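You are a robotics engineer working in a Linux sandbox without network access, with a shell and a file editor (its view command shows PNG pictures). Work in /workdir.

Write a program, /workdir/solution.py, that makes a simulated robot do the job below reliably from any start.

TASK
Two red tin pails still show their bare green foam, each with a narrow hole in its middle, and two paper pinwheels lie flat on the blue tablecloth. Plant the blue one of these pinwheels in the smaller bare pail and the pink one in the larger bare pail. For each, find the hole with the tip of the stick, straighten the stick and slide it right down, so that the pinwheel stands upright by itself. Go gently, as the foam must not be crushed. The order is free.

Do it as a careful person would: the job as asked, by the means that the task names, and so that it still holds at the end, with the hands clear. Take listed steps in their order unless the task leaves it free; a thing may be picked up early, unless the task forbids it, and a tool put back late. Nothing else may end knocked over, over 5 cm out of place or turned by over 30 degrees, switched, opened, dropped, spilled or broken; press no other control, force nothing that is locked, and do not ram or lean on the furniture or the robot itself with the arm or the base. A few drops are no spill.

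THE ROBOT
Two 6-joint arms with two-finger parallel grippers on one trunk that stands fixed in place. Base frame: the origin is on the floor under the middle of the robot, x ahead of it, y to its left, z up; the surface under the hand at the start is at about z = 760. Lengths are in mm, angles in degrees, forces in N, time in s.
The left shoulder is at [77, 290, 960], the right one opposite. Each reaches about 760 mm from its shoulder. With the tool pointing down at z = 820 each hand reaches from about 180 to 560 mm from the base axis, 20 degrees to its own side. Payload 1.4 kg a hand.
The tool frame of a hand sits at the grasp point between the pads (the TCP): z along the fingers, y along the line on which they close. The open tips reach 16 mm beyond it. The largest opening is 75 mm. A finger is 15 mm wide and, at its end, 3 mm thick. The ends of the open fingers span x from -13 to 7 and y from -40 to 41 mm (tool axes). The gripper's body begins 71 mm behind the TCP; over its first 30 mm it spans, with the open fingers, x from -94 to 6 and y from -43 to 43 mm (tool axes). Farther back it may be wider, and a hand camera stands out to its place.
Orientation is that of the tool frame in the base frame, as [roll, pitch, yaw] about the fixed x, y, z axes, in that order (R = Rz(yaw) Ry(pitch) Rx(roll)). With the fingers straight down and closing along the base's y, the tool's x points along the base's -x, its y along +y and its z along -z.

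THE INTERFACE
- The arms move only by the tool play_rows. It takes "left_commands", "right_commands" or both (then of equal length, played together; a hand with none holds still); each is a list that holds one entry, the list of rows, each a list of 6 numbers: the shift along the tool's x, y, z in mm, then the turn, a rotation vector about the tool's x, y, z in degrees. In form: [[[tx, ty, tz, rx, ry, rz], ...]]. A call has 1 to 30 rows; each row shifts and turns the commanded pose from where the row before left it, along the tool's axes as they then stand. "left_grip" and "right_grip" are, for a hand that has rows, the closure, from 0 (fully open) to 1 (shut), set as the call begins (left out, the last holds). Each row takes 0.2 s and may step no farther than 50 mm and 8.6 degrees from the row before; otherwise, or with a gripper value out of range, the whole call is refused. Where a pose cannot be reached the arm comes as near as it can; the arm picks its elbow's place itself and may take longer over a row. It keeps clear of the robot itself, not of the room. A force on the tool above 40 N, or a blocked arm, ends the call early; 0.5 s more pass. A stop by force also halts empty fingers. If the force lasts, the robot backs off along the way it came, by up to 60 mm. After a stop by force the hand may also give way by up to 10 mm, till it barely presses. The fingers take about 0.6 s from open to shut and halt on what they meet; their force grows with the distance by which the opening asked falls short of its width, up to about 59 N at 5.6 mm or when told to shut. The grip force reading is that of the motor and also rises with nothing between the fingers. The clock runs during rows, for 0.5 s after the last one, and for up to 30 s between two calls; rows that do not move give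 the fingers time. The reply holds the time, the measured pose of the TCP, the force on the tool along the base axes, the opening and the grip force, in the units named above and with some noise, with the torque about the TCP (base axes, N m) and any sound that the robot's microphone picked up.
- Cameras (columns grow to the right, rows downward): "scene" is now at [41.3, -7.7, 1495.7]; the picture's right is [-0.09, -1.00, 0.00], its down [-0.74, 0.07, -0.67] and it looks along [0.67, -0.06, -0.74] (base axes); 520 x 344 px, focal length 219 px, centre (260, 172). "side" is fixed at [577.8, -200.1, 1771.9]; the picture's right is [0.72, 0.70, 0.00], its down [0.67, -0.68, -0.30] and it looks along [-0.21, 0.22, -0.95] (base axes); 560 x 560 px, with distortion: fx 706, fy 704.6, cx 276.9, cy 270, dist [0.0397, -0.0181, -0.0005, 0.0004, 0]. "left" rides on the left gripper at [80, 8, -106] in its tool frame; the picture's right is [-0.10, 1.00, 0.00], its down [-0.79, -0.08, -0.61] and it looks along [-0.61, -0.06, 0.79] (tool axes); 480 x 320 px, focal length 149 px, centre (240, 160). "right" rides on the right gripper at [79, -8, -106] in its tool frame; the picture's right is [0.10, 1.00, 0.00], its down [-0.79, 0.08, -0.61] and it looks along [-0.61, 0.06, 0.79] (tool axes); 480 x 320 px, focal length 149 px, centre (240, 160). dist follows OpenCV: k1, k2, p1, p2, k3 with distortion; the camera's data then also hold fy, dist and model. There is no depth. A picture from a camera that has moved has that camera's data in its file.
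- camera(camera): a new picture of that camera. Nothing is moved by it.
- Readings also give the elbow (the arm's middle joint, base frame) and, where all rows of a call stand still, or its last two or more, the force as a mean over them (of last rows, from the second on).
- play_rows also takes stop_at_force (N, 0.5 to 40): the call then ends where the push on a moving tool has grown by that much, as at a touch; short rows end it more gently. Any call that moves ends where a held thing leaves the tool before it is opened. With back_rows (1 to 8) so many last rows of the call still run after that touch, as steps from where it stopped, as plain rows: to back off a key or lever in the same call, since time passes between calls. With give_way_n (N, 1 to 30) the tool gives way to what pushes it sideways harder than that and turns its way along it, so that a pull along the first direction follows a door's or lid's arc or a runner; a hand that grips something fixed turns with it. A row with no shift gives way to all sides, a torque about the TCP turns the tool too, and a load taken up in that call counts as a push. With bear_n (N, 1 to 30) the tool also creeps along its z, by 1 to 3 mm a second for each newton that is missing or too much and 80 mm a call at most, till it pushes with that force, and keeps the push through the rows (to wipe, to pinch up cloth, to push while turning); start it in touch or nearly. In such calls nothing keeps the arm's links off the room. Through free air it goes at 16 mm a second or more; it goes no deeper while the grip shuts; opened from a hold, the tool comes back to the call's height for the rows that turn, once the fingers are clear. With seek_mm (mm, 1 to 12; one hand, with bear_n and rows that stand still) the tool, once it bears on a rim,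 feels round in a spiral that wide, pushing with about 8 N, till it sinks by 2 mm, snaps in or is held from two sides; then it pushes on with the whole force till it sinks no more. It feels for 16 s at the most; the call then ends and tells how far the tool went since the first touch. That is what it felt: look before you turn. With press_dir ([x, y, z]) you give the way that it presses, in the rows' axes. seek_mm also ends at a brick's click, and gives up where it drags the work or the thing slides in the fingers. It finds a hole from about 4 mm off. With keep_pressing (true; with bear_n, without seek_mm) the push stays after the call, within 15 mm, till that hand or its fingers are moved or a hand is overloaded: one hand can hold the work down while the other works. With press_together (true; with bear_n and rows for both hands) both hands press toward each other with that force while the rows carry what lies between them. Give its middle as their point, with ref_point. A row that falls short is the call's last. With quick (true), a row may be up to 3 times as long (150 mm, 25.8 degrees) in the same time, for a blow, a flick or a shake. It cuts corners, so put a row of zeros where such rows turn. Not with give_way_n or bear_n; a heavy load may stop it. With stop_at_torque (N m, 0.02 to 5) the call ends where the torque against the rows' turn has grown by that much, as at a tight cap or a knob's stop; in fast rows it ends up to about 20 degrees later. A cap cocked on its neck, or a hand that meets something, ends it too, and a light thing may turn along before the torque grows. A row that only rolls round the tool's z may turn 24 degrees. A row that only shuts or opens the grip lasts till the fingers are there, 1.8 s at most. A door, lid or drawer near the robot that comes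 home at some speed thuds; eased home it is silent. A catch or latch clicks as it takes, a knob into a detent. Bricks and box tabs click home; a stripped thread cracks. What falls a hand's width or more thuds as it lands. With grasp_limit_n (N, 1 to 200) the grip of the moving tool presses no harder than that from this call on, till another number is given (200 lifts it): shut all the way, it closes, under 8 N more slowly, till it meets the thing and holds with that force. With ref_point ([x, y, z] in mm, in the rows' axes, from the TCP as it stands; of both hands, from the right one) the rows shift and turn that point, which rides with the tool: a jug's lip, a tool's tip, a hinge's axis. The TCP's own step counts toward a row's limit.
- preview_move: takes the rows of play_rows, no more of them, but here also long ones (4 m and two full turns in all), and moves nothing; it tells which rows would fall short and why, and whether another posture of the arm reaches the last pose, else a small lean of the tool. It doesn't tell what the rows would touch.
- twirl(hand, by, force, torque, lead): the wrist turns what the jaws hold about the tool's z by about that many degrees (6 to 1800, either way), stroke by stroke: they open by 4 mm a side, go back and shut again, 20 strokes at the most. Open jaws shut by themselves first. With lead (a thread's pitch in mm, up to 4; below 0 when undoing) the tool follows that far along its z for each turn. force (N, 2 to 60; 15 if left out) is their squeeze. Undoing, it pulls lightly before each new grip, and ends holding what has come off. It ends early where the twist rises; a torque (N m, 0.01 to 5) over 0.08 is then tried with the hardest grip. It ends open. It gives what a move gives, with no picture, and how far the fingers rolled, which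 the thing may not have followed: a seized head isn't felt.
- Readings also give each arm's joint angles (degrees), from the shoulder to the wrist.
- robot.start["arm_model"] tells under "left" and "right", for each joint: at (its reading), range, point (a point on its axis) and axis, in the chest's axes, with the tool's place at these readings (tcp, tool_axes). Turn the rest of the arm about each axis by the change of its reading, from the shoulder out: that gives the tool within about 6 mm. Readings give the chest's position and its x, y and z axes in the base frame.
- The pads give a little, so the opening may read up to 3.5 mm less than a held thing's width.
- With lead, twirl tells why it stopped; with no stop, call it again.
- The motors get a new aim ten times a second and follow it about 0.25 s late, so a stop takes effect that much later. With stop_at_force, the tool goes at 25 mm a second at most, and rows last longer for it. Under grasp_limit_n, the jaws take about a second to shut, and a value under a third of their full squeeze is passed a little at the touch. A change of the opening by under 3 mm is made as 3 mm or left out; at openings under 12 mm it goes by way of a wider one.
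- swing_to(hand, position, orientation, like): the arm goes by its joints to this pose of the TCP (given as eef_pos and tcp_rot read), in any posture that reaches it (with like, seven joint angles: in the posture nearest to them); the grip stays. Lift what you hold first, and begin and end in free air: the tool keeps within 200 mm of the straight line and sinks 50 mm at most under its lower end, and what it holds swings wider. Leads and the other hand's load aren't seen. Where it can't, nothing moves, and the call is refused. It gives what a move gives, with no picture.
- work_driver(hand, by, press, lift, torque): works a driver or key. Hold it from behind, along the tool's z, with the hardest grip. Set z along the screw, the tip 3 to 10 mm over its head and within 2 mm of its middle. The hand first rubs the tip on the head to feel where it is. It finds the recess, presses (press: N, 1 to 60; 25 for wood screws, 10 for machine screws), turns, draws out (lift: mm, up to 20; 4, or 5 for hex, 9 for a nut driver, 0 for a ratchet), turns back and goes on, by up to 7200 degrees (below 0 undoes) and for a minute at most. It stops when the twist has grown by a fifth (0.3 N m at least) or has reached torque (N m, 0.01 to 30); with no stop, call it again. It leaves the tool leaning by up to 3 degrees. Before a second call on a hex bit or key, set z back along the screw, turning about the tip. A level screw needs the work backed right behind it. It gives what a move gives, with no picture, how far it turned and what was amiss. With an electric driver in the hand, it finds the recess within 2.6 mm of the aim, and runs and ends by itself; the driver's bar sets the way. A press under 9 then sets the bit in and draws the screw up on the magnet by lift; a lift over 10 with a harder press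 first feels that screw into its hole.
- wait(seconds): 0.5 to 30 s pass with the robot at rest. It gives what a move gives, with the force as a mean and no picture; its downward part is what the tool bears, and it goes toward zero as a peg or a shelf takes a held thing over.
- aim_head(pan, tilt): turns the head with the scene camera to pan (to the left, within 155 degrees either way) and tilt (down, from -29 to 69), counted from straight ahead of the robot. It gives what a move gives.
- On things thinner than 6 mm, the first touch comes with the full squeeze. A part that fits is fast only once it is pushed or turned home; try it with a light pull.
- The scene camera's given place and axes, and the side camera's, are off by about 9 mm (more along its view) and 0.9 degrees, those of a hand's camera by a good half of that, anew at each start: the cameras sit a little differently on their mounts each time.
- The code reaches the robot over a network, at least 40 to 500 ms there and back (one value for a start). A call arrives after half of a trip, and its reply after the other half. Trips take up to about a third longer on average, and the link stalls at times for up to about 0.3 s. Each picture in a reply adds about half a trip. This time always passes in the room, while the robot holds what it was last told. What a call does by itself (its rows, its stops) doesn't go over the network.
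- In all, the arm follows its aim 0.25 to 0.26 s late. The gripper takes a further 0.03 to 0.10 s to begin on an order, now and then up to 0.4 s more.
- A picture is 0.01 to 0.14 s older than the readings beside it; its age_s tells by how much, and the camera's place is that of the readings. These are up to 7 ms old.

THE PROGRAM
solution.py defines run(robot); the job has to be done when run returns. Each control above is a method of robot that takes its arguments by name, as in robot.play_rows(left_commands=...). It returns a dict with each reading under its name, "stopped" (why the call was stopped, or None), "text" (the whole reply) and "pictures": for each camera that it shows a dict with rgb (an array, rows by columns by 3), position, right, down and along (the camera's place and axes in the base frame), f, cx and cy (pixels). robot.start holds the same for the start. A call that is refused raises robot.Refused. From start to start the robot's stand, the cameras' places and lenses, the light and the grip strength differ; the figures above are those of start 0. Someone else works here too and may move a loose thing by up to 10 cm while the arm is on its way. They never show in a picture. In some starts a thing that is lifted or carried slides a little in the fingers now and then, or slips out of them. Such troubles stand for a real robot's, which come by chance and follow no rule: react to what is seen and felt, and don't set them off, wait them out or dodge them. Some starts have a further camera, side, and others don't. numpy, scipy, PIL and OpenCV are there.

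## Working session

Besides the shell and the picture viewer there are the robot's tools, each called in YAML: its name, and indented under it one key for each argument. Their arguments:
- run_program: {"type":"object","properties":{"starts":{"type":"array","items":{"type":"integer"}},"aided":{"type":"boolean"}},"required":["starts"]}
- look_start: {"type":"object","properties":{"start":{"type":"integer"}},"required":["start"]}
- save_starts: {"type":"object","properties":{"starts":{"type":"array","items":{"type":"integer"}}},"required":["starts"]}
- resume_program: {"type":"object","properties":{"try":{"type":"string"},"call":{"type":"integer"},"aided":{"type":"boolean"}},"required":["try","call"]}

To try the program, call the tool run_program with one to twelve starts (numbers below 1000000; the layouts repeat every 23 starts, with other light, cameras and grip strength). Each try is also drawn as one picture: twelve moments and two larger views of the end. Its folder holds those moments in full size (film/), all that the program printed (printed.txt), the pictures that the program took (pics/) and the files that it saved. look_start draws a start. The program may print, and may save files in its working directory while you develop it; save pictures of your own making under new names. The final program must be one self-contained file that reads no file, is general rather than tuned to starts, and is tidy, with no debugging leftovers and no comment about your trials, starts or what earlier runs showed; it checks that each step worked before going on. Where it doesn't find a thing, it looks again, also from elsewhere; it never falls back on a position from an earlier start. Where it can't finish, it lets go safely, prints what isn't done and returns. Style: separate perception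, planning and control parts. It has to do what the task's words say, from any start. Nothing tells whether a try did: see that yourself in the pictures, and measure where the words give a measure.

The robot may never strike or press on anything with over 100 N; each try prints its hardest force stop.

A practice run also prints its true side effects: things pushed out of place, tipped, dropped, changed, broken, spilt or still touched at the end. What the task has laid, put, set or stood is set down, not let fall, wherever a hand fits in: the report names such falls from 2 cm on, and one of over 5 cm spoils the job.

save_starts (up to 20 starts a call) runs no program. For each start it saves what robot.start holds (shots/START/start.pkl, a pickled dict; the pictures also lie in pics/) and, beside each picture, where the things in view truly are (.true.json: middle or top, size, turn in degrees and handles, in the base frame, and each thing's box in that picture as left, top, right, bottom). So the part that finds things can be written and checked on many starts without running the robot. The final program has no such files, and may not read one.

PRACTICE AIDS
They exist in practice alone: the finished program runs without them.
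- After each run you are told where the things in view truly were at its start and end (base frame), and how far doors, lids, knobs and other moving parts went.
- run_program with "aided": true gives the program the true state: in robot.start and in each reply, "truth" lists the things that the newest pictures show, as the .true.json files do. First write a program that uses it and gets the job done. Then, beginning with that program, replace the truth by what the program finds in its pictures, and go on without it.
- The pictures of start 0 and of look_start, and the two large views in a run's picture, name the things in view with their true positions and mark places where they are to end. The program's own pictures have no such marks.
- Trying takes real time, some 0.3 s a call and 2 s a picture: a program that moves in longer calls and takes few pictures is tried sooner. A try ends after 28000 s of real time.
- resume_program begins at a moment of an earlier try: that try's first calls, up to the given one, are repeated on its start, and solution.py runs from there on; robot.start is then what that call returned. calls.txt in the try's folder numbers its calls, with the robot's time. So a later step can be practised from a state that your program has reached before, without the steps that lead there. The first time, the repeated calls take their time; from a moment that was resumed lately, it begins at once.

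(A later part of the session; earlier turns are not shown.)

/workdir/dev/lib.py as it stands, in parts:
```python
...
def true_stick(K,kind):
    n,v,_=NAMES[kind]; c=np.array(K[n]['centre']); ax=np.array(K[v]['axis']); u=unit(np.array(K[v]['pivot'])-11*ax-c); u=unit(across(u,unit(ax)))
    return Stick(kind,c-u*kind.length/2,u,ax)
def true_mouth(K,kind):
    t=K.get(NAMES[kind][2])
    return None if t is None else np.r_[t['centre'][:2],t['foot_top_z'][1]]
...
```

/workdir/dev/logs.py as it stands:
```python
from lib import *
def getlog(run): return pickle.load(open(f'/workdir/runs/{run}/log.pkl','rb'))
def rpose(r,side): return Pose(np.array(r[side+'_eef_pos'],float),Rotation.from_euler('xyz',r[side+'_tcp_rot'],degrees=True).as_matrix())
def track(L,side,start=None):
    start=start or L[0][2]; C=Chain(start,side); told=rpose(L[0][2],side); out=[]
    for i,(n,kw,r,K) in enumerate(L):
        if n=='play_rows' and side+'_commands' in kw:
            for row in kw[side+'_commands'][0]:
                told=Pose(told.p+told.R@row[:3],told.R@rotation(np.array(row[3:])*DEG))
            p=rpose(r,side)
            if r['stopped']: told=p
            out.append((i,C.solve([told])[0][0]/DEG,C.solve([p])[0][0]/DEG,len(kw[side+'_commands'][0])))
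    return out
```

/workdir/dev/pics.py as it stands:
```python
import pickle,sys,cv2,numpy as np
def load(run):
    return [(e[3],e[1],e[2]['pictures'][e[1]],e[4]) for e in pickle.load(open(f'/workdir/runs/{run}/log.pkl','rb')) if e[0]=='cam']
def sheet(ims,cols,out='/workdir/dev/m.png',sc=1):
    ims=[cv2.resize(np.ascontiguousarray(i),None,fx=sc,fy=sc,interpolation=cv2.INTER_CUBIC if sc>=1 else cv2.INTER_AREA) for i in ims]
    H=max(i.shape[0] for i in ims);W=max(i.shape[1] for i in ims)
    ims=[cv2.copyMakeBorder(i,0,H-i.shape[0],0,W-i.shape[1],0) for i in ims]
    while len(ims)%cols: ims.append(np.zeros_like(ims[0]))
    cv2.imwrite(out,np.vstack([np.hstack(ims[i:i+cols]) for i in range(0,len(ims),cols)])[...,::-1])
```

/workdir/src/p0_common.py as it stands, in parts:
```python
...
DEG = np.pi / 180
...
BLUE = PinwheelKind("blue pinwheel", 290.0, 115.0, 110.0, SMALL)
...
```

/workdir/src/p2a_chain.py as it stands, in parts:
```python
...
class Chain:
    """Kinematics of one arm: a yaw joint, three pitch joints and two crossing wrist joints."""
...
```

```bash
cd /workdir && grep -E "two|TROUBLE|ENTER|INHOLE|SLIDE|DONE|foam|grasp|shut" runs/027_start1016/notes.txt | cut -c1-230 | sed -n 1,90p
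```

```text
  4 grasp Grasp(side='left', roll=(-0.2617993877991494), aside=([-3.47, -0.44, 0. ]))
 27 shut 6.50 [-0.51 -2.61 8.09]
 36 foam [26.2 17.41 0. ] -30.00 [ 14.46 -0.32 104.4 17.53 76.77 -5.04]
 39 foam [21.34 0.65 0. ] -20.00 [ 18.4 1.13 102.73 16.07 88.45 1.36]
 42 foam [-20.23 -0.65 0. ] -20.00 [17.45 5.38 98.19 15.95 87.75 1.22]
 52 two [ 9.05 -3.81 -6.23] L 119.4 s 28.6 g [-5.1 4.1 9.4] gap 6.5 | TL 126.2 s 26.5 g [ 0.5 7. -1.8]
 63 two [-0.96 0.46 0.89] L 118.7 s 28.6 g [-4.5 4.1 8.3] gap 6.5 | TL 127.0 s 26.3 g [-0. 7. -0.7]
 69 two [ 0.48 -0.17 -0.53] L 119.2 s 28.7 g [-4.8 4. 8.7] gap 6.5 | TL 126.6 s 26.6 g [ 0.3 5.1 -1.1]
 74 ENTER True [-1.21 0.02 -6.25]
 75 INHOLE True
106 SLIDE 87.00 85.52 19.89 [0. 0.4 2.9] T [ 0.2 0.8 -86. ] [-0.1 -0.7] m[629. 90. 872.] 0
109 DONE pink pinwheel True T [ -0.6 0.6 -87. ] [0.6 0.2] m[629. 90. 872.] 0
115 grasp Grasp(side='right', roll=(0.0), aside=([-3.49, -0.29, 0. ]))
118 grasp Grasp(side='right', roll=(0.0), aside=([-3.49, -0.29, 0. ]))
132 shut 6.30 [-0.57 2.99 -6.71]
141 foam [9.77 7.75 0. ] 40.00 [ -9.52 9.4 96.66 25.29 48.46 -32.16]
144 foam [0.04 1.2 0. ] 40.00 [ -8.35 9.8 95.59 24.82 49.08 -31.4 ]
153 two [-10.35 -10.21 9.81] L 96.6 s 27.4 g [ 5.5 3.1 -10.7] gap 6.3 | TL 74.2 s 31.7 g [ 5.5 4.5 -8.1]
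167 two [-0.2 -0.21 0.16] L 96.4 s 27.4 g [ 5.7 3.3 -11. ] gap 6.3 | TL 76.1 s 31.8 g [ 5.1 6.2 -7.2]
173 two [-0.66 -0.75 0.53] L 95.8 s 27.5 g [ 6.3 3.4 -12.1] gap 6.3 | TL 75.9 s 31.7 g [ 4.8 7.9 -6.3]
181 ENTER False [ 4.4 1.19 -2.04]
184 two [-0.51 -0.48 0.47] L 95.4 s 27.6 g [ 6.7 3.3 -12.8] gap 6.3 | TL 78.0 s 31.7 g [ 5.3 8.3 -7.1]
198 two [ 0.95 1.04 -1.06] L 96.6 s 27.0 g [ 5.4 3.4 -10.7] gap 6.3 | TL 75.8 s 31.5 g [ 4.7 7.9 -6.3]
207 two [-0.58 -0.63 0.56] L 95.9 s 27.5 g [ 6.4 3.3 -12.3] gap 6.3 | TL 74.5 s 31.6 g [ 4.8 7.9 -6.5]
216 ENTER False [ 3.51 -2.42 -1.79]
219 two [-0.23 -0.19 0.09] L 95.9 s 27.2 g [ 6.2 3.3 -12. ] gap 6.3 | TL 76.5 s 31.6 g [ 4.9 8.3 -6.5]
234 two [ 1.33 1.46 -1.28] L 97.3 s 26.6 g [ 4.8 3.5 -9.5] gap 6.3 | TL 75.0 s 31.3 g [ 5. 7.1 -7. ]
242 two [-1.45 -1.54 1.39] L 95.8 s 27.2 g [ 6.3 3.3 -12.3] gap 6.3 | TL 74.4 s 31.6 g [ 4.7 6.9 -6.6]
252 ENTER False [ 3.55 -1.63 -1.99]
255 two [ 0.2 0.28 -0.38] L 96.2 s 27.1 g [ 6. 3.3 -11.7] gap 6.3 | TL 76.4 s 31.1 g [ 5.3 6.2 -7.6]
271 two [ 0.69 0.76 -0.8 ] L 97.2 s 26.2 g [ 4.7 3.6 -9.5] gap 6.3 | TL 74.9 s 31.3 g [ 4.9 7. -6.9]
280 two [-1.15 -1.19 1.05] L 96.0 s 26.9 g [ 6.1 3.4 -12. ] gap 6.3 | TL 74.3 s 31.4 g [ 4.6 7.2 -6.3]
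290 ENTER False [ 4.12 -1.94 -2.69]
293 two [-0.1 0.03 -1.5 ] L 97.5 s 26.8 g [ 6. 3.3 -11.9] gap 6.2 | TL 76.1 s 31.0 g [ 5. 7.6 -6.9]
308 two [0.29 0.26 0.95] L 96.7 s 26.2 g [ 5.2 3.4 -10.7] gap 6.2 | TL 75.3 s 31.2 g [ 5. 7.9 -6.8]
317 two [-0.34 -0.34 -0.8 ] L 97.4 s 26.8 g [ 6. 3.3 -12. ] gap 6.2 | TL 75.1 s 31.4 g [ 4.6 8. -6. ]
326 ENTER False [ 5.33 -1.75 -3.8 ]
329 two [-0.23 -0.3 1.41] L 96.0 s 26.8 g [ 6.3 3.3 -12.4] gap 6.2 | TL 75.7 s 30.8 g [ 5.3 7.8 -7.5]
344 two [ 1.08 1.23 -1.15] L 97.3 s 25.8 g [ 4.6 3.5 -9.5] gap 6.2 | TL 75.6 s 31.2 g [ 5.1 7.9 -7.1]
353 two [-0.66 -0.73 0.64] L 96.5 s 26.8 g [ 6. 3.4 -11.9] gap 6.2 | TL 75.3 s 30.9 g [ 5.4 6.8 -7.8]
364 ENTER False [ 3.78 -3.23 -3.61]
367 two [-0.31 -0.32 0.29] L 96.3 s 26.6 g [ 5.9 3.4 -11.9] gap 6.2 | TL 76.2 s 30.8 g [ 5. 7.1 -7. ]
382 two [ 0.05 0.03 -0.2 ] L 96.7 s 25.6 g [ 5. 3.6 -10.4] gap 6.2 | TL 75.8 s 31.0 g [ 5.3 6. -7.7]
389 two [-0.34 -0.33 0.32] L 96.2 s 26.3 g [ 5.9 3.4 -11.9] gap 6.2 | TL 76.2 s 31.0 g [ 5.2 6.2 -7.6]
399 ENTER False [ 3.13 1.05 -3.31]
402 two [-0.27 -0.07 -0.1 ] L 96.4 s 26.2 g [ 5.8 3.3 -11.9] gap 6.2 | TL 76.8 s 30.4 g [ 5.9 6.3 -8.9]
417 two [ 0.66 0.65 -0.69] L 97.2 s 25.4 g [ 4.7 3.5 -10. ] gap 6.2 | TL 75.1 s 30.6 g [ 5.2 7.4 -7.5]
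428 two [-0.68 -0.92 0.77] L 96.2 s 26.6 g [ 6.3 3.2 -12.7] gap 6.2 | TL 74.0 s 30.4 g [ 4.6 8.2 -6.4]
437 ENTER False [ 4.25 -2.53 -2.46]
440 two [-0.05 -0.01 -0.06] L 96.4 s 26.0 g [ 5.8 3.4 -11.8] gap 6.2 | TL 75.0 s 30.6 g [ 4.6 8.8 -6.2]
440 TROUBLE the tip doesn't find the hole
447 TROUBLE the right arm was stopped: stopped in row 12 (right hand): the arm was blocked; the commanded pose is now the measured one
452 foam [11.64 6.6 0. ] 40.00 [ -8.72 11.91 97.7 17.47 47.49 -26.47]
455 foam [1.8 4.48 0. ] 40.00 [ -7.87 13.88 94.82 17.63 47.93 -25.9 ]
464 two [ 0.1 0.17 -0.2 ] L 97.1 s 25.6 g [ 5.4 3.2 -11.2] gap 6.1 | TL 74.5 s 30.0 g [ 5.7 6. -8.8]
478 two [-0.27 -0.25 0.19] L 97.0 s 25.3 g [ 5.2 3.1 -11. ] gap 6.1 | TL 75.0 s 30.1 g [ 5.3 6.7 -8. ]
484 two [-0.66 -0.64 0.59] L 96.4 s 25.4 g [ 5.7 3. -12.1] gap 6.1 | TL 74.8 s 30.1 g [ 5.4 7.3 -8.1]
491 ENTER True [-1.08 0.18 -7.63]
492 INHOLE True
510 SLIDE 70.00 68.51 9.70 [0.8 0.1 1.4] T [ -1.3 0.4 -67. ] [ 0.1 -0.2] m[ 657. -171. 855.] 0
513 DONE blue pinwheel True T [ -1.6 -0.2 -70. ] [0.6 0.1] m[ 657. -171. 855.] 0
```

```bash
cd /workdir && sed -n 438,456p runs/027_start1016/calls.txt | cut -c1-330; grep -E "^ ?(44[0-9]|45[0-2]) " runs/027_start1016/notes.txt | cut -c1-220; grep -E "^(17[0-9]|18[0-2]) " runs/027_start1016/notes.txt | cut -c1-220
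```

```text
438 553.4 s play_rows
439 553.8 s camera
440 554.3 s camera
441 560.0 s play_rows
442 564.0 s play_rows
443 570.8 s play_rows
444 574.8 s play_rows
445 576.1 s aim_head
446 576.4 s camera
447 580.8 s play_rows
448 582.0 s aim_head
449 582.3 s camera
450 584.0 s play_rows
451 584.3 s camera
452 584.8 s camera
453 586.4 s play_rows
454 586.6 s camera
455 587.1 s camera
456 589.1 s play_rows
440 two [-0.05 -0.01 -0.06] L 96.4 s 26.0 g [ 5.8 3.4 -11.8] gap 6.2 | TL 75.0 s 30.6 g [ 4.6 8.8 -6.2]
440 sight [-5.32 -1.02 9.02] [1.01 0.46] T [-5.1 -0.6 9. ] [ 0.8 -0.2] m[ 658. -172. 855.] 0
440 TROUBLE the tip doesn't find the hole
446 survey {'larger pail': ([617.69, 77.35, 870.44]), 'smaller pail': ([ 641.04, -183.83, 854.53])} {}
447 TEXT ['clock: 580.8', "right joints allow a turn about the tool's z of: [150.0, -90.0]", 'stops so far: 1', 'stopped in row 12 (right hand): the arm was blocked; the commanded pose is now the measured one']
447 TROUBLE the right arm was stopped: stopped in row 12 (right hand): the arm was blocked; the commanded pose is now the measured one
449 survey {'larger pail': ([616.51, 77.18, 870.58]), 'smaller pail': ([ 641.25, -184.02, 854.45])} {}
451 LOAD L 96.8 s 26.0 g [ 5.8 3.4 -11.8] gap 6.1 | TL 73.3 s 29.6 g [ 5.2 4.3 -8.2]
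452 foam [11.64 6.6 0. ] 40.00 [ -8.72 11.91 97.7 17.47 47.49 -26.47]
170  steer right [-0.23 -0.57 -3.67] [0.07 0.17 0.08] lag 8.56 [0.2 0.1 1.9]
171  steer right [-0.14 -0.22 -0.31] [-0.12 0.05 -0.05] lag 8.20 [-0.5 -0.3 1.3]
173 two [-0.66 -0.75 0.53] L 95.8 s 27.5 g [ 6.3 3.4 -12.1] gap 6.3 | TL 75.9 s 31.7 g [ 4.8 7.9 -6.3]
173 sight [-2.25 0.81 8.71] [1.83 0.28] T [-2.2 0.8 8.1] [2. 0.1] m[ 650. -175. 855.] 0
174  steer right [ 1.01 -1.91 -3.71] [ 0.15 0.17 -0.01] lag 7.71 [0.2 0.7 2.4]
175  steer right [ 0.85 -1.59 -0.48] [0.11 0.02 0.03] lag 7.47 [-2.1 0.2 0.4]
176 press [-1.31 1.71 0.77] lag 8.46 [-0.2 0.3 2.4]
177 press [-1.13 1.4 0.27] lag 10.16 [1.1 0.7 2.1]
178 press [ 0.64 1.27 -0.42] lag 11.67 [-6.8 0.7 0. ]
179 press [ 1.39 0.91 -0.62] lag 13.67 [0.2 0.1 2.4]
180 press [ 2.63 0.6 -0.9 ] lag 15.59 [0.5 0.1 2.6]
181 press [ 4.4 1.19 -2.04] lag 16.66 [-7.3 -0.4 2.2]
181 ENTER False [ 4.4 1.19 -2.04]
```

```bash
cd /workdir && grep -E "two|TROUBLE|ENTER|INHOLE|SLIDE|DONE|foam|grasp|shut" runs/027_start77777/notes.txt | cut -c1-200 | sed -n 1,70p; cat dev/foot.py
```

```text
  4 grasp Grasp(side='left', roll=(-0.2617993877991494), aside=([-3.47, -0.47, 0. ]))
 22 shut 5.50 [-0.14 -3.82 -6.27]
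 31 foam [ -9.56 -16.57 0. ] -50.00 [ -0.32 4.27 99. 28.41 48.34 -33.33]
 34 foam [-2.74 3.01 0. ] -50.00 [ 2.4 2.18 100.7 26.83 49.59 -31.77]
 43 two [-5.22 7.41 6.57] L 102.0 s 27.0 g [ 2.7 -6.8 -5.3] gap 5.4 | TL 95.1 s 28.5 g [ 4.7 -4.4 -8.5]
 56 two [ 0.66 -1.07 -0.93] L 102.8 s 26.8 g [ 2. -7.2 -3.8] gap 5.4 | TL 96.9 s 28.5 g [ 3.7 -7. -6.7]
 63 two [-0.29 0.81 0.48] L 102.3 s 27.1 g [ 2.7 -7.2 -5. ] gap 5.4 | TL 96.8 s 28.6 g [ 3.9 -7.4 -7. ]
 72 ENTER False [ 5.18 2.07 -2.29]
 75 two [ 0.08 -0.47 -0.24] L 102.6 s 26.8 g [ 2.2 -7.1 -4.2] gap 5.4 | TL 97.2 s 28.3 g [ 4.3 -6.1 -7.7]
 87 two [ 0.16 -0.16 -0.34] L 102.9 s 26.6 g [ 1.9 -7.3 -3.6] gap 5.4 | TL 96.7 s 28.1 g [ 4.6 -5.1 -8.4]
 95 two [-0.72 1.79 1.53] L 101.4 s 26.9 g [ 3.1 -7.2 -5.8] gap 5.4 | TL 96.8 s 28.3 g [ 4. -5.1 -7.3]
104 ENTER False [ 1.08 1.06 -2.13]
107 two [-0.18 -0.6 -0.9 ] L 102.4 s 26.4 g [ 2.4 -7. -4.7] gap 5.4 | TL 97.5 s 27.9 g [ 4.3 -4.7 -8. ]
122 two [0.08 0.07 0.01] L 102.4 s 26.3 g [ 2.3 -7.1 -4.5] gap 5.4 | TL 97.0 s 27.6 g [ 4.1 -6.8 -7.7]
129 two [-0.28 0.81 0.73] L 101.7 s 26.4 g [ 2.9 -7.1 -5.5] gap 5.4 | TL 97.2 s 27.7 g [ 4. -5.8 -7.5]
140 ENTER False [ 2.23 2.2 -2.44]
143 two [ 0.03 -0.74 -0.8 ] L 102.5 s 26.0 g [ 2.2 -7.1 -4.3] gap 5.4 | TL 97.4 s 27.4 g [ 4. -6.2 -7.5]
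157 two [-0.35 0.55 0.53] L 102.0 s 26.3 g [ 2.7 -7. -5.4] gap 5.4 | TL 96.5 s 27.3 g [ 4.4 -6.2 -8.4]
164 two [ 0.3 -0.33 -0.46] L 102.5 s 26.2 g [ 2.4 -7.1 -4.7] gap 5.4 | TL 96.8 s 27.3 g [ 4.3 -5.1 -8.2]
173 ENTER False [ 0.63 0.78 -2.91]
176 two [-0.49 0.35 0.44] L 102.1 s 26.1 g [ 2.6 -6.9 -5.2] gap 5.4 | TL 97.2 s 27.3 g [ 4.7 -3.8 -8.9]
189 two [ 0.74 -1.27 -1.11] L 103.2 s 25.7 g [ 1.6 -7.3 -3.1] gap 5.4 | TL 97.6 s 27.1 g [ 4.3 -5.3 -8.4]
197 two [-0.91 2.02 1.73] L 101.5 s 26.4 g [ 3.2 -6.9 -6.3] gap 5.4 | TL 97.2 s 27.1 g [ 4.1 -5.4 -7.8]
205 ENTER False [ 3.91 1.25 -1.16]
208 two [-0.27 0.11 0.07] L 101.5 s 26.3 g [ 3.2 -6.7 -6.5] gap 5.4 | TL 97.4 s 27.1 g [ 4.2 -6.2 -8.1]
220 two [ 0.85 -1.53 -1.31] L 102.7 s 25.9 g [ 2.1 -7. -4.1] gap 5.4 | TL 97.9 s 27.1 g [ 4.1 -6. -7.9]
227 two [-0.57 1.36 1.17] L 101.6 s 26.2 g [ 3. -6.9 -5.9] gap 5.4 | TL 97.2 s 27.4 g [ 3.7 -6.3 -7. ]
238 ENTER False [ 2.38 2.25 -2.16]
241 two [ 0.4 -1.34 -1.09] L 102.7 s 26.0 g [ 2.2 -6.9 -4.4] gap 5.4 | TL 97.3 s 27.3 g [ 3.8 -7.2 -7.2]
255 two [-0.06 0.2 0.05] L 102.6 s 25.8 g [ 2.2 -7.2 -4.3] gap 5.4 | TL 96.9 s 27.1 g [ 4.2 -5.4 -8.1]
262 two [-0.15 0.72 0.31] L 102.3 s 26.1 g [ 2.7 -7.1 -5.3] gap 5.4 | TL 96.4 s 27.0 g [ 4.5 -5. -8.6]
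272 ENTER False [ 4.33 3.96 -3.15]
275 two [-0.42 -0.11 -0.03] L 102.4 s 25.6 g [ 2.3 -7.1 -4.7] gap 5.4 | TL 97.6 s 27.1 g [ 4.3 -5.3 -8.4]
287 two [-0.72 1.67 1.38] L 101.2 s 26.0 g [ 3.5 -6.7 -7. ] gap 5.4 | TL 97.0 s 27.0 g [ 4.3 -5.4 -8.4]
296 two [ 0.55 -0.57 -0.55] L 101.7 s 25.8 g [ 2.9 -7. -5.9] gap 5.4 | TL 97.0 s 26.9 g [ 4.4 -5. -8.6]
305 ENTER False [ 2.22 -0.4 -2.03]
308 two [ 0.5 -1.75 -1.6 ] L 103.2 s 25.0 g [ 1.5 -7.2 -3.2] gap 5.4 | TL 97.4 s 26.9 g [ 4.3 -5.2 -8.4]
308 TROUBLE the tip doesn't find the hole
316 foam [-12.55 -10.63 0. ] -50.00 [ -1.24 6.96 99.41 21.58 45.41 -27.38]
319 foam [-0.5 -3.4 0. ] -50.00 [ 0.01 4.07 102.71 20.13 45.98 -26.61]
329 two [ 0.95 -1.53 -1.05] L 104.4 s 25.0 g [ 0.8 -7.5 -1.5] gap 5.4 | TL 95.4 s 26.7 g [ 4.6 -4.5 -9. ]
341 two [-1.86 3.04 2.83] L 101.9 s 25.5 g [ 2.8 -6.8 -5.7] gap 5.4 | TL 96.4 s 26.9 g [ 4.6 -4.7 -9. ]
349 two [ 0.37 -0.3 -0.35] L 102.2 s 25.6 g [ 2.7 -7. -5.5] gap 5.4 | TL 96.9 s 26.7 g [ 4.2 -5.4 -8.3]
355 ENTER True [-0.58 -0.28 -6.4 ]
356 INHOLE True
380 SLIDE 87.00 87.59 5.76 [-0.1 0.2 3. ] T [ -0. -0.7 -86. ] [0.4 0.6] m[586. 87. 872.] 0
383 DONE pink pinwheel True T [ -0.6 0.3 -87. ] [ 0.6 -0.1] m[586. 87. 872.] 0
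389 grasp Grasp(side='right', roll=(0.0), aside=([-3.48, -0.35, 0. ]))
411 shut 6.50 [-0.33 4.36 1.89]
420 foam [2.89 0.64 0. ] 50.00 [-11.28 12.63 91.28 36.48 40.62 -42.71]
430 two [ 9.86 13.17 -10.98] L 116.6 s 30.5 g [-6.8 2.4 11.5] gap 6.5 | TL 120.0 s 29.7 g [ 2. -3.1 -3.4]
440 two [-0.13 -0.17 0.12] L 116.4 s 30.1 g [-6.9 2.2 11.9] gap 6.5 | TL 120.2 s 29.4 g [ 1.4 -1.9 -2.4]
448 two [-0.03 -0.11 0.15] L 116.3 s 30.4 g [-6.7 2.1 11.4] gap 6.5 | TL 119.6 s 29.4 g [ 0.9 -0.7 -1.6]
456 ENTER True [-1.19 1.29 -7.76]
457 INHOLE True
478 SLIDE 70.00 69.07 11.51 [-7.7 0. 1.9] T [ -0.3 -0.5 -69. ] [-0.3 0.2] m[ 600. -176. 854.] 0
481 DONE blue pinwheel True T [ 0.2 -0.2 -70. ] [0.3 0.5] m[ 600. -176. 855.] 0


import pickle, traceback
np.set_printoptions(precision=2, suppress=True, linewidth=250)
KNOWN, LOG, LINES, CLOCK = {}, [], [], [0, 0]
NAMES = {PINK: ('medium pink pinwheel', 'left medium pinwheel vanes', 'floral foam block big'), BLUE: ('small blue pinwheel', 'right small pinwheel vanes', 'floral foam block small')}
def note(*a):
    import re
    t = ' '.join(f'{x:.2f}' if isinstance(x, float) else str(x) for x in a)
    LINES.append(f'{CLOCK[0]:3d} ' + re.sub(r'\s+', ' ', t.replace('array', '').replace('np.float64', '')))
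def truth(kind):
    try:
        n, v, f = NAMES[kind]; c = np.array(KNOWN[n]['centre']); ax = np.array(KNOWN[v]['axis']); u = unit(np.array(KNOWN[v]['pivot']) - 11 * ax - c); u = unit(across(u, unit(ax)))
        m = np.r_[KNOWN[f]['centre'][:2], KNOWN[f]['foot_top_z'][1]]
        return f"T {(c - u * kind.length / 2 - m).round(1)} {(u[:2] / DEG).round(1)} m{m} {KNOWN[f]['tilt']}"
    except KeyError:
        return ''
def held(arm):
    l = arm.load; out = f"L {-l.tip @ l.axis:.1f} s {np.arcsin(-l.axis[2]) / DEG:.1f} g {l.at(-l.tip @ l.axis).round(1)} gap {arm.gap}"
    try:
        n, v, f = NAMES[l.kind]; c = np.array(KNOWN[n]['centre']); ax = np.array(KNOWN[v]['axis']); u = unit(np.array(KNOWN[v]['pivot']) - 11 * ax - c); u = unit(across(u, unit(ax)))
        t = arm.pose.inverse().carry(Stick(l.kind, c - u * l.kind.length / 2, u, ax))
        out += f" | TL {-t.tip @ t.axis:.1f} s {np.arcsin(-t.axis[2]) / DEG:.1f} g {t.at(-t.tip @ t.axis).round(1)}"
    except KeyError: pass
    return out
class Hook(BaseException): pass
JOBS = []
_init = Job.__init__
def _keep(self, robot): JOBS.append(self); _init(self, robot)
Job.__init__ = _keep
class Recorder:
    def __init__(s, robot):
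        s.robot, s.start, s.Refused, s.old = robot, robot.start, robot.Refused, []
        if 'REPLAY' in globals():
            s.old = pickle.load(open(f'/workdir/runs/{REPLAY[0]}/log.pkl', 'rb'))[:REPLAY[1] + 1]
            s.start = s.old.pop(0)[2]
        s.armed = 'experiment' in globals()
        s.take('start', {}, s.start)
    def take(s, name, kw, r):
        for t in r.get('truth', []):
            n = t['name']
            if n == 'floral foam block': n += ' big' if t['size'][0] > 150 else ' small'
            KNOWN[n] = t
        LOG.append((name, kw, r, {k: KNOWN[k] for k in sum(NAMES.values(), ()) if k in KNOWN}))
        if r.get('stopped') or 'short' in r.get('text', '') or 'sound' in r.get('text', ''): note('TEXT', [l for l in r['text'].split('\n') if not l.startswith(('left_', 'right_', 'chest', 'head'))][:6])
    def __getattr__(s, name):
        def call(**kw):
            if s.old:
                old = s.old.pop(0); assert old[0] == name, (old[0], name); r = old[2]
                if not s.old: LINES.clear()
            elif s.armed:
                s.armed = False; raise Hook()
            else: r = getattr(s.robot, name)(**kw)
            CLOCK[0] += 1; s.take(name, kw, r); return r
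        return call
main = run
def run(robot):
    try:
        try: main(Recorder(robot))
        except Hook: experiment(JOBS[-1])
    except Exception:
        note('CRASH', traceback.format_exc()[-700:])
    finally:
        pickle.dump(LOG, open('log.pkl', 'wb')); open('notes.txt', 'w').write('\n'.join(LINES) + '\n')
        print('\n'.join(l[:110] for l in LINES if 'CRASH' in l)[-600:])
```

```bash
cd /workdir && awk '$1>=184 && $1<=254' runs/027_start1016/notes.txt | grep -vE " two | lean" | cut -c1-130
```

```text
184 sight [-7.07 1.21 15.85] [3.53 0.11] T [-7. 1.3 14.3] [ 3.6 -0.1] m[ 651. -175. 855.] 0
185 steer right [ 636.52 -179.82 884.1 ] [-0.08 -1.71 -0.23] [-0.09 -0.27 0.07] [ 3.21 -1.19 8.79] [8.2 0.1 0.2]
186  steer right [ -0.12 -1.33 -22.32] [-0.05 -0.24 0.06] lag -6.63 [7.4 0.2 0.6]
187  steer right [ 0.42 0.11 -19.76] [ 0.01 -0.33 0.16] lag -6.19 [7.7 0.7 1.8]
188  steer right [ 0.28 0.12 -17.62] [-0.05 -0.24 0.16] lag -5.33 [11.5 0.4 1. ]
189  steer right [ -0.69 -0.08 -15.81] [-0.06 -0.02 0.12] lag -4.14 [10.5 0.8 2.3]
190  steer right [ -0.29 0.12 -13.01] [-0.06 -0.02 0.12] lag -3.94 [7.6 0.9 2.3]
191  steer right [ -0.23 0.35 -10.31] [-0.02 0.01 0.21] lag -3.65 [6.6 0.8 1. ]
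192  steer right [ 0.17 0.15 -7.41] [-0.02 0.01 0.21] lag -3.55 [ 5.8 -0.1 1.2]
193  steer right [-1.68 0.04 -7.55] [-0.04 0.35 0.16] lag -0.40 [4.9 1.1 1.8]
194  steer right [ 0.76 0.4 -2.31] [-0.02 0.01 0.11] lag -2.65 [ 4.2 -0.3 0.7]
195  steer right [-0.78 0.34 -2.05] [-0.04 0.35 0.16] lag 0.10 [4.8 0.7 0.3]
196  steer right [-0.87 0.23 1.3 ] [-0.05 0.47 0.14] lag -0.25 [4.8 0.6 1.1]
198 sight [-0.83 -0.85 22.6 ] [0.79 0.06] T [-0.7 -1. 22. ] [0.7 0. ] m[ 651. -175. 855.] 0
199  steer right [ 0.41 -0.3 -10.55] [-0.01 0.09 0.02] lag -1.31 [ 3.4 -0.8 0.5]
200  steer right [ 0.27 -0.15 -9.41] [-0.06 0.17 -0.08] lag 0.55 [3.4 0.4 0.4]
201  steer right [-0.54 -0.07 -7.9 ] [-0.03 0.43 0.07] lag 2.04 [4.2 0.1 1.9]
202  steer right [-0.73 0.12 -6.45] [-0.04 0.54 0.05] lag 3.59 [3.3 0.5 1.3]
203  steer right [ 0.46 0.23 -2.6 ] [-0.03 0.43 0.07] lag 2.74 [ 2.6 -0.1 1.3]
204  steer right [-1.11 0.3 -2.16] [-0.06 0.77 0.02] lag 5.30 [8.6 1. 1.1]
205  steer right [-0.51 -0.7 0.94] [-0.06 0.77 0.02] lag 5.20 [-5.8 -0.4 0.1]
207 sight [-1.06 -0.83 8.23] [-0.08 -0.08] T [-1.7 -0. 8. ] [ 0.3 -0.4] m[ 651. -175. 855.] 0
208  steer right [-1.82 1.15 -6.33] [-0.17 1.31 -0.03] lag 7.81 [7.3 0. 2.8]
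209  steer right [-0.58 0.54 -3.07] [-0.12 1.22 -0.03] lag 7.55 [ 1.9 -1.2 1. ]
210  steer right [ 0.08 0.25 -0.23] [-0.17 1.31 -0.03] lag 7.71 [ 1. -0.5 1.3]
211 press [-1.6 -0.37 0.08] lag 8.26 [-2.5 -0.6 1.1]
212 press [-0.93 -0.53 -0.31] lag 10.07 [1.2 0.1 1.5]
213 press [-0.29 -1.23 -0.5 ] lag 12.08 [ 0.3 -0.6 2.5]
214 press [ 0.97 -1.38 -0.7 ] lag 14.08 [ 0.2 -0.9 2.2]
215 press [ 1.89 -2.14 -1.33] lag 15.65 [0.7 0.2 3. ]
216 press [ 3.51 -2.42 -1.79] lag 17.39 [5.5 0.4 2.3]
216 ENTER False [ 3.51 -2.42 -1.79]
219 sight [-7.92 -1.43 12.2 ] [1.75 0.28] T [-8. -0.3 11.1] [ 1.6 -0.3] m[ 653. -175. 855.] 0
220 steer right [ 638.33 -180.46 883.36] [-0.63 0.1 -1.54] [ 0.15 0.05 -0.01] [ 3.52 0.24 11.11] [-1.5 -0.7 -2.3]
221  steer right [ -0.27 0.13 -24.53] [0.2 0.08 0.07] lag -7.65 [4.3 0.1 0. ]
222  steer right [ -0.9 0.08 -24.04] [ 0.14 0.27 -0.05] lag -5.14 [ 7.3 -0.1 0.7]
223  steer right [ 0.44 -0.23 -20.88] [ 0.19 0.19 -0.05] lag -5.30 [ 8.3 -0.5 2.1]
224  steer right [ -0.29 -0.23 -18.89] [ 0.13 0.39 -0.06] lag -4.29 [6.5 0.3 2. ]
225  steer right [ -0.19 -0.33 -16.49] [ 0.13 0.39 -0.06] lag -3.69 [5. 0.1 0.9]
226  steer right [ -0.18 0.23 -14.19] [0.13 0.39 0.04] lag -2.99 [3.2 0.4 1.8]
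227  steer right [ 0.04 0.12 -11.94] [0.12 0.5 0.02] lag -2.24 [ 5.5 -0.2 0.7]
228  steer right [-0.01 0.06 -8.83] [0.16 0.53 0.11] lag -2.35 [4.8 0.9 0.9]
229  steer right [-0.15 0.31 -6.89] [0.11 0.61 0.01] lag -1.29 [4. 0.7 0.3]
230  steer right [-0.56 0.02 -5.09] [0.13 0.87 0.06] lag -0.09 [ 6.9 -0.7 2. ]
231  steer right [-0.67 -0.03 -3.49] [ 0.13 0.87 -0.04] lag 1.31 [ 3.9 -0.4 1.5]
232  steer right [-0.96 -0.15 -1.24] [ 0.12 0.98 -0.05] lag 2.06 [2.7 0.4 2. ]
234 sight [-1.52 -1.2 23.54] [-0.05 -0.02] T [-2.1 -0.8 24. ] [ 0.1 -0.1] m[ 653. -175. 855.] 0
235  steer right [ 0.01 0.56 -11.45] [-0.13 1.02 0.02] lag 0.95 [ 4.8 -0.1 1.2]
236  steer right [ 0.07 0.9 -9.74] [-0.09 1.05 0.1 ] lag 2.24 [ 5.4 -0.3 1.3]
237  steer right [-0.81 0.12 -8.85] [-0.11 1.28 -0.03] lag 4.35 [1.7 0. 1.7]
238  steer right [-0.59 0.46 -5.91] [-0.13 1.39 0.06] lag 4.41 [4.6 0.1 1.6]
239  steer right [-1.47 0.63 -5.32] [-0.15 1.61 0.03] lag 6.82 [5.7 0. 2.6]
240  steer right [ 0.31 0.36 -0.91] [-0.13 1.39 0.06] lag 5.41 [1. 0.4 1.3]
242 sight [-3.09 -1.17 10.4 ] [-0.53 -0. ] T [-3.1 0.3 10. ] [-0.4 -0.5] m[ 653. -175. 855.] 0
243  steer right [-0.82 0.17 -8.26] [-0.11 1.87 -0.04] lag 7.78 [ 1.9 -0.1 3. ]
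244  steer right [-0.13 0.51 -5.86] [-0.11 1.87 -0.14] lag 8.38 [ 1.6 -0.7 3.1]
245  steer right [ 0.57 0.11 -3.36] [-0.11 1.87 -0.14] lag 8.88 [ 1.2 -0.8 1.9]
246  steer right [-0.27 0.05 -0.86] [-0.07 1.9 -0.06] lag 9.38 [-0.5 0.4 1.7]
247 press [-1.81 0.48 0.12] lag 9.34 [ 0.5 -0.4 0.9]
248 press [-0.92 0.11 -0.57] lag 10.85 [ 0.8 -0.1 2.6]
249 press [ 0.58 -0.44 -0.71] lag 12.91 [-2.6 -1.3 3. ]
250 press [ 1.53 -0.92 -1.13] lag 14.69 [ 3.8 -0.7 2.8]
251 press [ 1.97 -0.9 -1.63] lag 16.39 [ 0.8 -0.3 3.1]
252 press [ 3.55 -1.63 -1.99] lag 18.23 [1.2 0.2 3.5]
252 ENTER False [ 3.55 -1.63 -1.99]
```

```bash
cd /workdir && awk '$1>=75 && $1<=141' runs/027_start77777/notes.txt | grep -vE " two " | cut -c1-130; cat dev/t22.py
```

```text
 75 sight [-7.57 3.49 19.76] [ 6.56 -1.49] T [-6.4 3.7 20.1] [ 6.8 -1. ] m[585. 88. 872.] 0
 75 lean [ 5.8 -1.39 56.98]
 76 steer left [583.29 87.37 917.9 ] [ 0.22 -0.1 -5.72] [ 0.15 0.37 -0.03] [ 3.59 1.44 -0.61] [-6.4 0.6 -3.3]
 77 steer left [583.45 87.58 914.23] [ 0.07 -0.3 -2.06] [0.1 0.01 0.01] [ 3.64 1.22 -2.05] [-4. 0.7 -0.7]
 78  steer left [ -1.38 -0.6 -25.52] [ 0.15 0.37 -0.03] lag 6.13 [ 3. -0.6 2.5]
 79  steer left [ -0.2 -0.28 -20.14] [0.06 0.05 0.02] lag 3.75 [1.4 0.1 1.4]
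 80  steer left [ -0.4 0.02 -17.44] [0.06 0.05 0.02] lag 4.05 [1.1 0. 1.9]
 81  steer left [ -0.59 0.2 -14.6 ] [ 0.09 0.16 -0.06] lag 4.21 [1.3 0.3 1. ]
 82  steer left [ 0.66 0.21 -9. ] [ 0.07 -0.1 0.09] lag 1.61 [ 1.8 -0.9 0.7]
 83  steer left [ 0.1 0.22 -7.34] [0.06 0.05 0.02] lag 2.95 [ 2.4 -0.2 1.6]
 84  steer left [-0.59 0.27 -5.5 ] [0.09 0.16 0.04] lag 4.11 [0.6 1.1 1.4]
 85  steer left [ 0.39 0.07 -1.09] [ 0.03 -0.06 0.01] lag 2.69 [1.2 0.1 0.9]
 87 sight [-2.38 1.79 23. ] [ 5.72 -1.59] T [-0.6 2.8 23.9] [ 6.1 -1. ] m[585. 88. 872.] 0
 88  steer left [ 0.33 -0.41 -13.06] [-0.17 0.2 0.04] lag 3.75 [2. 0.3 1.4]
 89  steer left [ -0.75 0.19 -11.27] [-0.11 0.41 0.07] lag 4.97 [1.1 1. 2. ]
 90  steer left [ 0.34 0.14 -6.42] [-0.14 0.31 0.05] lag 3.11 [ 7. -1.6 2.8]
 91  steer left [ 0.73 -0.61 -3.46] [-0.17 0.2 0.04] lag 3.15 [ 3.8 -1.1 1.9]
 92  steer left [ 0.15 0.59 -2.57] [-0.11 0.41 0.07] lag 5.27 [ 6.9 -0.1 1.6]
 93  steer left [-0.85 -0.26 -1.03] [-0.07 0.52 0.09] lag 6.73 [ 0.1 -0.2 1.1]
 95 sight [ 0.02 1.93 10.92] [ 5.44 -1.6 ] T [1.9 1.2 9.8] [ 5.6 -0.8] m[585. 88. 872.] 0
 96  steer left [-1.07 -0.7 -6.12] [-0.21 0.37 0.03] lag 6.42 [4. 0.1 3.3]
 97  steer left [ 0.25 -0.07 -0.49] [-0.31 0.19 0.01] lag 3.79 [-1.9 1.3 2.2]
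 98 press [-2.49 0.11 0.89] lag 4.89 [-2.7 1. 1.8]
 99 press [-1.71 0.75 0.67] lag 6.88 [2. 0.1 3.6]
100 press [-0.4 1.21 -0.02] lag 8.38 [ 3.6 -0.1 3.3]
101 press [-0.2 1.32 -0.45] lag 10.15 [ 3.2 -0.9 3.4]
102 press [-0.17 1.1 -0.85] lag 11.95 [2.7 0.6 3.6]
103 press [ 0.35 0.9 -1.38] lag 13.62 [3.8 0. 5.2]
104 press [ 1.08 1.06 -2.13] lag 15.07 [ 3. -0.8 4.6]
104 ENTER False [ 1.08 1.06 -2.13]
107 sight [-1.9 0.44 22.53] [ 6.45 -1.72] T [ 0.9 1.1 22.1] [ 6.7 -1.2] m[583. 89. 872.] 0
107 lean [ 5.8 -1.41 56.98]
108 steer left [582.1 88.2 907.26] [-0.42 0.88 4.76] [-0.26 -0.43 -0.15] [2.95 1.74 7.27] [10.1 -1.8 1.6]
109 steer left [581.39 89.31 907.34] [ 0.3 -0.23 4.68] [-0.35 -0.62 -0.07] [ 3.16 1.58 10.55] [ 4.5 -1.2 -0.9]
110 steer left [582.05 89.24 914.96] [-0.37 -0.16 -2.93] [-0.05 0.33 -0.14] [2.9 1.47 8.5 ] [ 5.4 -1.2 1. ]
111  steer left [ 0.95 -0.63 -24.1 ] [-0.15 0.15 -0.16] lag -6.44 [ 6. -1.9 0.7]
112  steer left [ -0.22 -0.25 -23.18] [-0.06 0.48 -0.21] lag -4.37 [ 8.4 -1.3 3. ]
113  steer left [ -0.33 0.01 -20.98] [-0.05 0.48 -0.11] lag -3.57 [ 4.8 -1.2 2.1]
114  steer left [ 1.51 -0.39 -15.12] [-0.11 0.12 -0.07] lag -6.43 [ 4.5 -0.9 1.2]
115  steer left [ -0.22 -0.25 -14.28] [-0.06 0.48 -0.21] lag -4.27 [ 5.4 -0.8 1.6]
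116  steer left [ -0.02 -0.35 -10.68] [-0.06 0.48 -0.21] lag -4.87 [ 5. -1.1 0.8]
117  steer left [ 0.17 0.78 -8.58] [-0.05 0.48 -0.01] lag -3.97 [ 5.8 -0.1 2.5]
118  steer left [-0.03 0.01 -5.38] [-0.05 0.48 -0.11] lag -4.17 [ 5.6 -1.4 1.2]
119  steer left [-1.41 0.21 -4.6 ] [ 0.01 0.7 -0.08] lag -1.95 [ 2.8 -0.1 1.1]
120  steer left [ 0.47 -0.24 0.48] [-0.09 0.37 -0.12] lag -4.03 [-0.4 1.3 -0.6]
122 sight [-2.52 1.41 21.68] [ 5.51 -1.64] T [-1.7 1.5 21.9] [ 6.2 -0.9] m[583. 89. 872.] 0
123  steer left [ 0.58 0.22 -10.63] [-0.2 0.39 -0.05] lag -4.07 [ 4.1 -0.9 0.7]
124  steer left [-0.46 0.29 -9.54] [-0.17 0.65 -0.11] lag -2.17 [ 4.5 -0.8 1.9]
125  steer left [ 0.19 1.49 -6.85] [-0.13 0.61 0.08] lag -1.86 [ 6.3 -1.8 2.3]
126  steer left [-0.1 -0.08 -4.55] [-0.13 0.61 -0.02] lag -1.16 [ 5.3 -2.3 1.5]
127  steer left [ 0.3 0.02 -0.95] [-0.13 0.61 -0.02] lag -1.76 [ 5.7 -1.5 1.9]
129 sight [-1.64 1.88 9.74] [ 5.38 -1.59] T [0.4 3. 8.7] [ 5.4 -1.1] m[583. 89. 872.] 0
130  steer left [-0.39 0.12 -6.6 ] [-0.14 0.53 0.04] lag -0.39 [ 4.4 -1.9 1.4]
131  steer left [ 0.01 0.12 -3.3 ] [-0.14 0.53 0.04] lag -0.69 [ 2.4 -1.5 0.6]
132  steer left [-1.23 0.19 -2.71] [-0.12 0.78 -0.01] lag 1.72 [ 6.1 -1.3 1.5]
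133  steer left [-0.93 -0.01 -0.01] [-0.12 0.78 -0.01] lag 2.02 [ 5.3 -1. 1.7]
134 press [-1.64 1.32 -0.03] lag 2.68 [ 2.3 -0.9 1.7]
135 press [ 0.16 1.8 -0.49] lag 4.42 [ 3.4 -1.2 2. ]
136 press [ 0.22 1.72 -0.49] lag 6.62 [ 2. -0.4 -0.1]
137 press [ 0.7 2.27 -1.06] lag 8.26 [ 3.6 -0.6 2.4]
138 press [ 1.74 2.4 -1.95] lag 9.57 [-0.5 -0.1 3.4]
139 press [ 1.98 2.18 -2.22] lag 11.49 [ 5. -0.2 4.1]
140 press [ 2.23 2.2 -2.44] lag 13.47 [ 3.4 -1. 4.3]
140 ENTER False [ 2.23 2.2 -2.44]
from logs import *
import re
R = {'left': [], 'right': []}
for d in sorted(sum((glob.glob('../runs/' + r) for r in sys.argv[1:]), [])):
    lines = open(d + '/notes.txt').read().split('\n'); log = None
    for i, l in enumerate(lines):
        if ' sight ' in l and ' two ' in lines[i - 1]: S = l
        if ' lean ' in l: lean = np.array([float(x) for x in re.findall(r'-?\d+\.\d*', l)])
        if ' press ' in l and ' press ' not in lines[i - 1]: first = [float(x) for x in re.findall(r'-?\d+\.\d*', l)]
        if ' ENTER ' in l:
            log = log or pickle.load(open(d + '/log.pkl', 'rb')); n = int(S.split()[0]); side = log[n - 1][1]['camera']
            num = np.array([float(x) for x in re.findall(r'-?\d+\.\d*', S)]); ch = Chain(log[0][2], side)
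            out = ch.outward(rpose(log[n - 2][2], side)); B = np.array([out, np.cross(UP, out), UP])
            e = B @ (num[:3] - num[5:8])
            if norm(e) < 3: R[side].append(np.r_['True' in l, e, (B @ np.r_[num[8:10], 0])[:2], first[:2] - e[:2]])
for side, a in R.items():
    a = np.array(a)
    for ok in (1, 0):
        g = a[:, 0] == ok; print(side, ok, g.sum(), 'err, true lean, true first', a[g, 1:].mean(0), 'sd', a[g, 1:].std(0))
```

```bash
cd /workdir/dev && cat logs.py lib.py t19.py view.py | head -120
```

```text
from lib import *
def getlog(run): return pickle.load(open(f'/workdir/runs/{run}/log.pkl','rb'))
def rpose(r,side): return Pose(np.array(r[side+'_eef_pos'],float),Rotation.from_euler('xyz',r[side+'_tcp_rot'],degrees=True).as_matrix())
def track(L,side,start=None):
    start=start or L[0][2]; C=Chain(start,side); told=rpose(L[0][2],side); out=[]
    for i,(n,kw,r,K) in enumerate(L):
        if n=='play_rows' and side+'_commands' in kw:
            for row in kw[side+'_commands'][0]:
                told=Pose(told.p+told.R@row[:3],told.R@rotation(np.array(row[3:])*DEG))
            p=rpose(r,side)
            if r['stopped']: told=p
            out.append((i,C.solve([told])[0][0]/DEG,C.solve([p])[0][0]/DEG,len(kw[side+'_commands'][0])))
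    return out
import pickle,sys,time,glob
sys.path.insert(0,'/workdir/dev')
from pics import *
for _f in sorted(glob.glob('/workdir/src/p*.py')): exec(compile(open(_f).read(),_f,'exec'))
np.set_printoptions(precision=2,suppress=True,linewidth=170)
NAMES={PINK:('medium pink pinwheel','left medium pinwheel vanes','floral foam block big'),BLUE:('small blue pinwheel','right small pinwheel vanes','floral foam block small')}
def true_stick(K,kind):
    n,v,_=NAMES[kind]; c=np.array(K[n]['centre']); ax=np.array(K[v]['axis']); u=unit(np.array(K[v]['pivot'])-11*ax-c); u=unit(across(u,unit(ax)))
    return Stick(kind,c-u*kind.length/2,u,ax)
def true_mouth(K,kind):
    t=K.get(NAMES[kind][2])
    return None if t is None else np.r_[t['centre'][:2],t['foot_top_z'][1]]
def note(*a): pass
from logs import *
cases=[(a.split(':')[0],int(a.split(':')[1])) for a in sys.argv[1:]]
rows=[]
for run,n in cases:
    L=getlog(run); ims=[]
    side=L[n-1][1]['camera']; kind=PINK if side=='left' else BLUE; mouth=true_mouth(L[n][3],kind); T=true_stick(L[n][3],kind)
    for k in (n-1,n):
        pic=L[k][2]['pictures'][L[k][1]['camera']]; v=View.of(pic); f=locate_foam(v,kind.pail,mouth); lv=f.local_view()
        im=cv2.resize(np.ascontiguousarray(pic['rgb'][...,::-1]),None,fx=2,fy=2,interpolation=cv2.INTER_CUBIC)
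        for p in lv.project(np.vstack([T.at(np.array([0.,40,80]))-mouth,np.zeros(3)])): cv2.circle(im,(int(2*p[0]+1),int(2*p[1]+1)),3,(0,255,255),1)
        cv2.putText(im,f'{run} {k} hole {f.hole_seen} {f.misfit:.2f}',(3,380),0,0.6,(0,255,255),2); ims.append(im[:390])
    rows.append(np.hstack(ims))
cv2.imwrite('m.png',np.vstack(rows))
import sys, cv2, numpy as np
# view.py out scale cols file[:x0,y0,x1,y1] ...
out,sc,cols=sys.argv[1],float(sys.argv[2]),int(sys.argv[3]); ims=[]
for a in sys.argv[4:]:
    f,_,c=a.partition(':'); im=cv2.imread(f)
    if c: x0,y0,x1,y1=map(int,c.split(',')); im=im[y0:y1,x0:x1]
    im=cv2.resize(im,None,fx=sc,fy=sc,interpolation=cv2.INTER_CUBIC if sc>=1 else cv2.INTER_AREA)
    cv2.putText(im,f.split('/')[-1][:-4],(3,12),0,0.4,(0,255,255),1); ims.append(im)
H=max(i.shape[0] for i in ims);W=max(i.shape[1] for i in ims)
ims=[cv2.copyMakeBorder(i,0,H-i.shape[0],0,W-i.shape[1],0) for i in ims]
while len(ims)%cols: ims.append(np.zeros_like(ims[0]))
cv2.imwrite(out,np.vstack([np.hstack(ims[i:i+cols]) for i in range(0,len(ims),cols)]))
```

```bash
cd /workdir/dev && python3 t19.py 027_start77777:129 027_start77777:349 && cat > t26.py <<'E'
from logs import *
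L=getlog('027_start1016')
for i,qt,qr,n in track(L,'right'):
    if 437<=i<=454: print(i,n,qt,qr, rpose(L[i][2],'right').p, L[i][2]['right_force'])
for i in (440,446,449,451): 
    T=true_stick(L[i][3],BLUE); print(i,T.tip,T.axis,true_mouth(L[i][3],BLUE))
print(L[447][2]['text'])
print(Chain(L[0][2],'right').limits/DEG)
E
python3 t26.py
```

```text
437 1 [  3.89  49.93  66.87  10.75  55.16 -18.14] [  4.    48.    66.84  10.73  55.43 -17.92] [ 669.9 -174.   927. ] [0.2, -0.1, 3.0]
438 12 [  3.89  48.    59.99  19.56  55.16 -18.14] [  4.01  48.54  61.23  19.01  55.46 -17.84] [ 665.6 -174.2  938.8] [-0.2, 1.2, -2.2]
442 16 [  3.89  57.47  19.49  50.59  55.16 -18.14] [  4.12  58.39  20.41  51.45  55.47 -17.83] [ 665.8 -173.  1031.6] [8.4, 1.5, -0.9]
447 12 [ -8.43   9.32 100.62  14.54  48.16 -26.26] [ -8.43   9.32 100.62  14.54  48.16 -26.26] [ 534.1 -272.8 1041.5] [-7.3, 0.9, -3.8]
450 1 [ -8.73  11.56  98.24  16.65  47.49 -26.67] [ -8.72  11.91  97.7   17.47  47.49 -26.47] [ 538.5 -274.4 1034.7] [-5.1, 1.8, -3.1]
453 1 [ -7.52  13.77  95.54  16.52  48.48 -25.73] [ -7.87  13.88  94.82  17.63  47.93 -25.9 ] [ 549.4 -269.6 1038.1] [-5.2, 0.1, -2.6]
440 [ 652.94 -172.58  864.02] [ 0.01 -0.    1.  ] [ 658. -172.  855.]
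446 [ 635.2  -177.39  960.01] [0.01 0.01 1.  ] [ 658. -172.  855.]
449 [ 486.58 -272.71  901.07] [0.02 0.02 1.  ] [ 658. -172.  855.]
451 [ 535.9  -279.57  960.84] [-0.1   0.03  0.99] [ 658. -172.  855.]
clock: 580.8
left_eef_pos: [252.6, 431.5, 1010.0]
left_tcp_rot: [179.7, -0.1, 179.5]
left_force: [0.0, 0.4, 0.2]
left_moment: [0.02, -0.04, -0.01]
left_opening: 0.0
left_gripper_force: 39.2
left_joint angles: [-28.8, -0.1, 0.0, 97.9, 82.1, 90.3, -29.3]
left_elbow: [77.0, 309.1, 1224.1]
right_eef_pos: [534.1, -272.8, 1041.5]
right_tcp_rot: [-176.5, 65.0, -137.2]
right_force: [-7.3, 0.9, -3.8]
right_moment: [0.02, -0.03, 0.01]
right_opening: 6.1
right_gripper_force: 57.8
right_joint angles: [-8.4, 9.3, 0.0, 100.6, 14.5, 48.1, -26.2]
right_elbow: [122.1, -309.0, 1220.1]
right joints allow a turn about the tool's z of: [150.0, -90.0]
chest position: [0.1, 0.0, 960.0]
chest axes: [[1.0, 0.0, 0.0], [0.0, 1.0, 0.0], [0.0, 0.0, 1.0]]
head pan, tilt: [-0.1, 54.9]
stops so far: 1
stopped in row 12 (right hand): the arm was blocked; the commanded pose is now the measured one
[[-148.  173.]
 [ -88.  118.]
 [   2.  175.]
 [ -88.   88.]
 [   2.  178.]
 [-118.  118.]]
```

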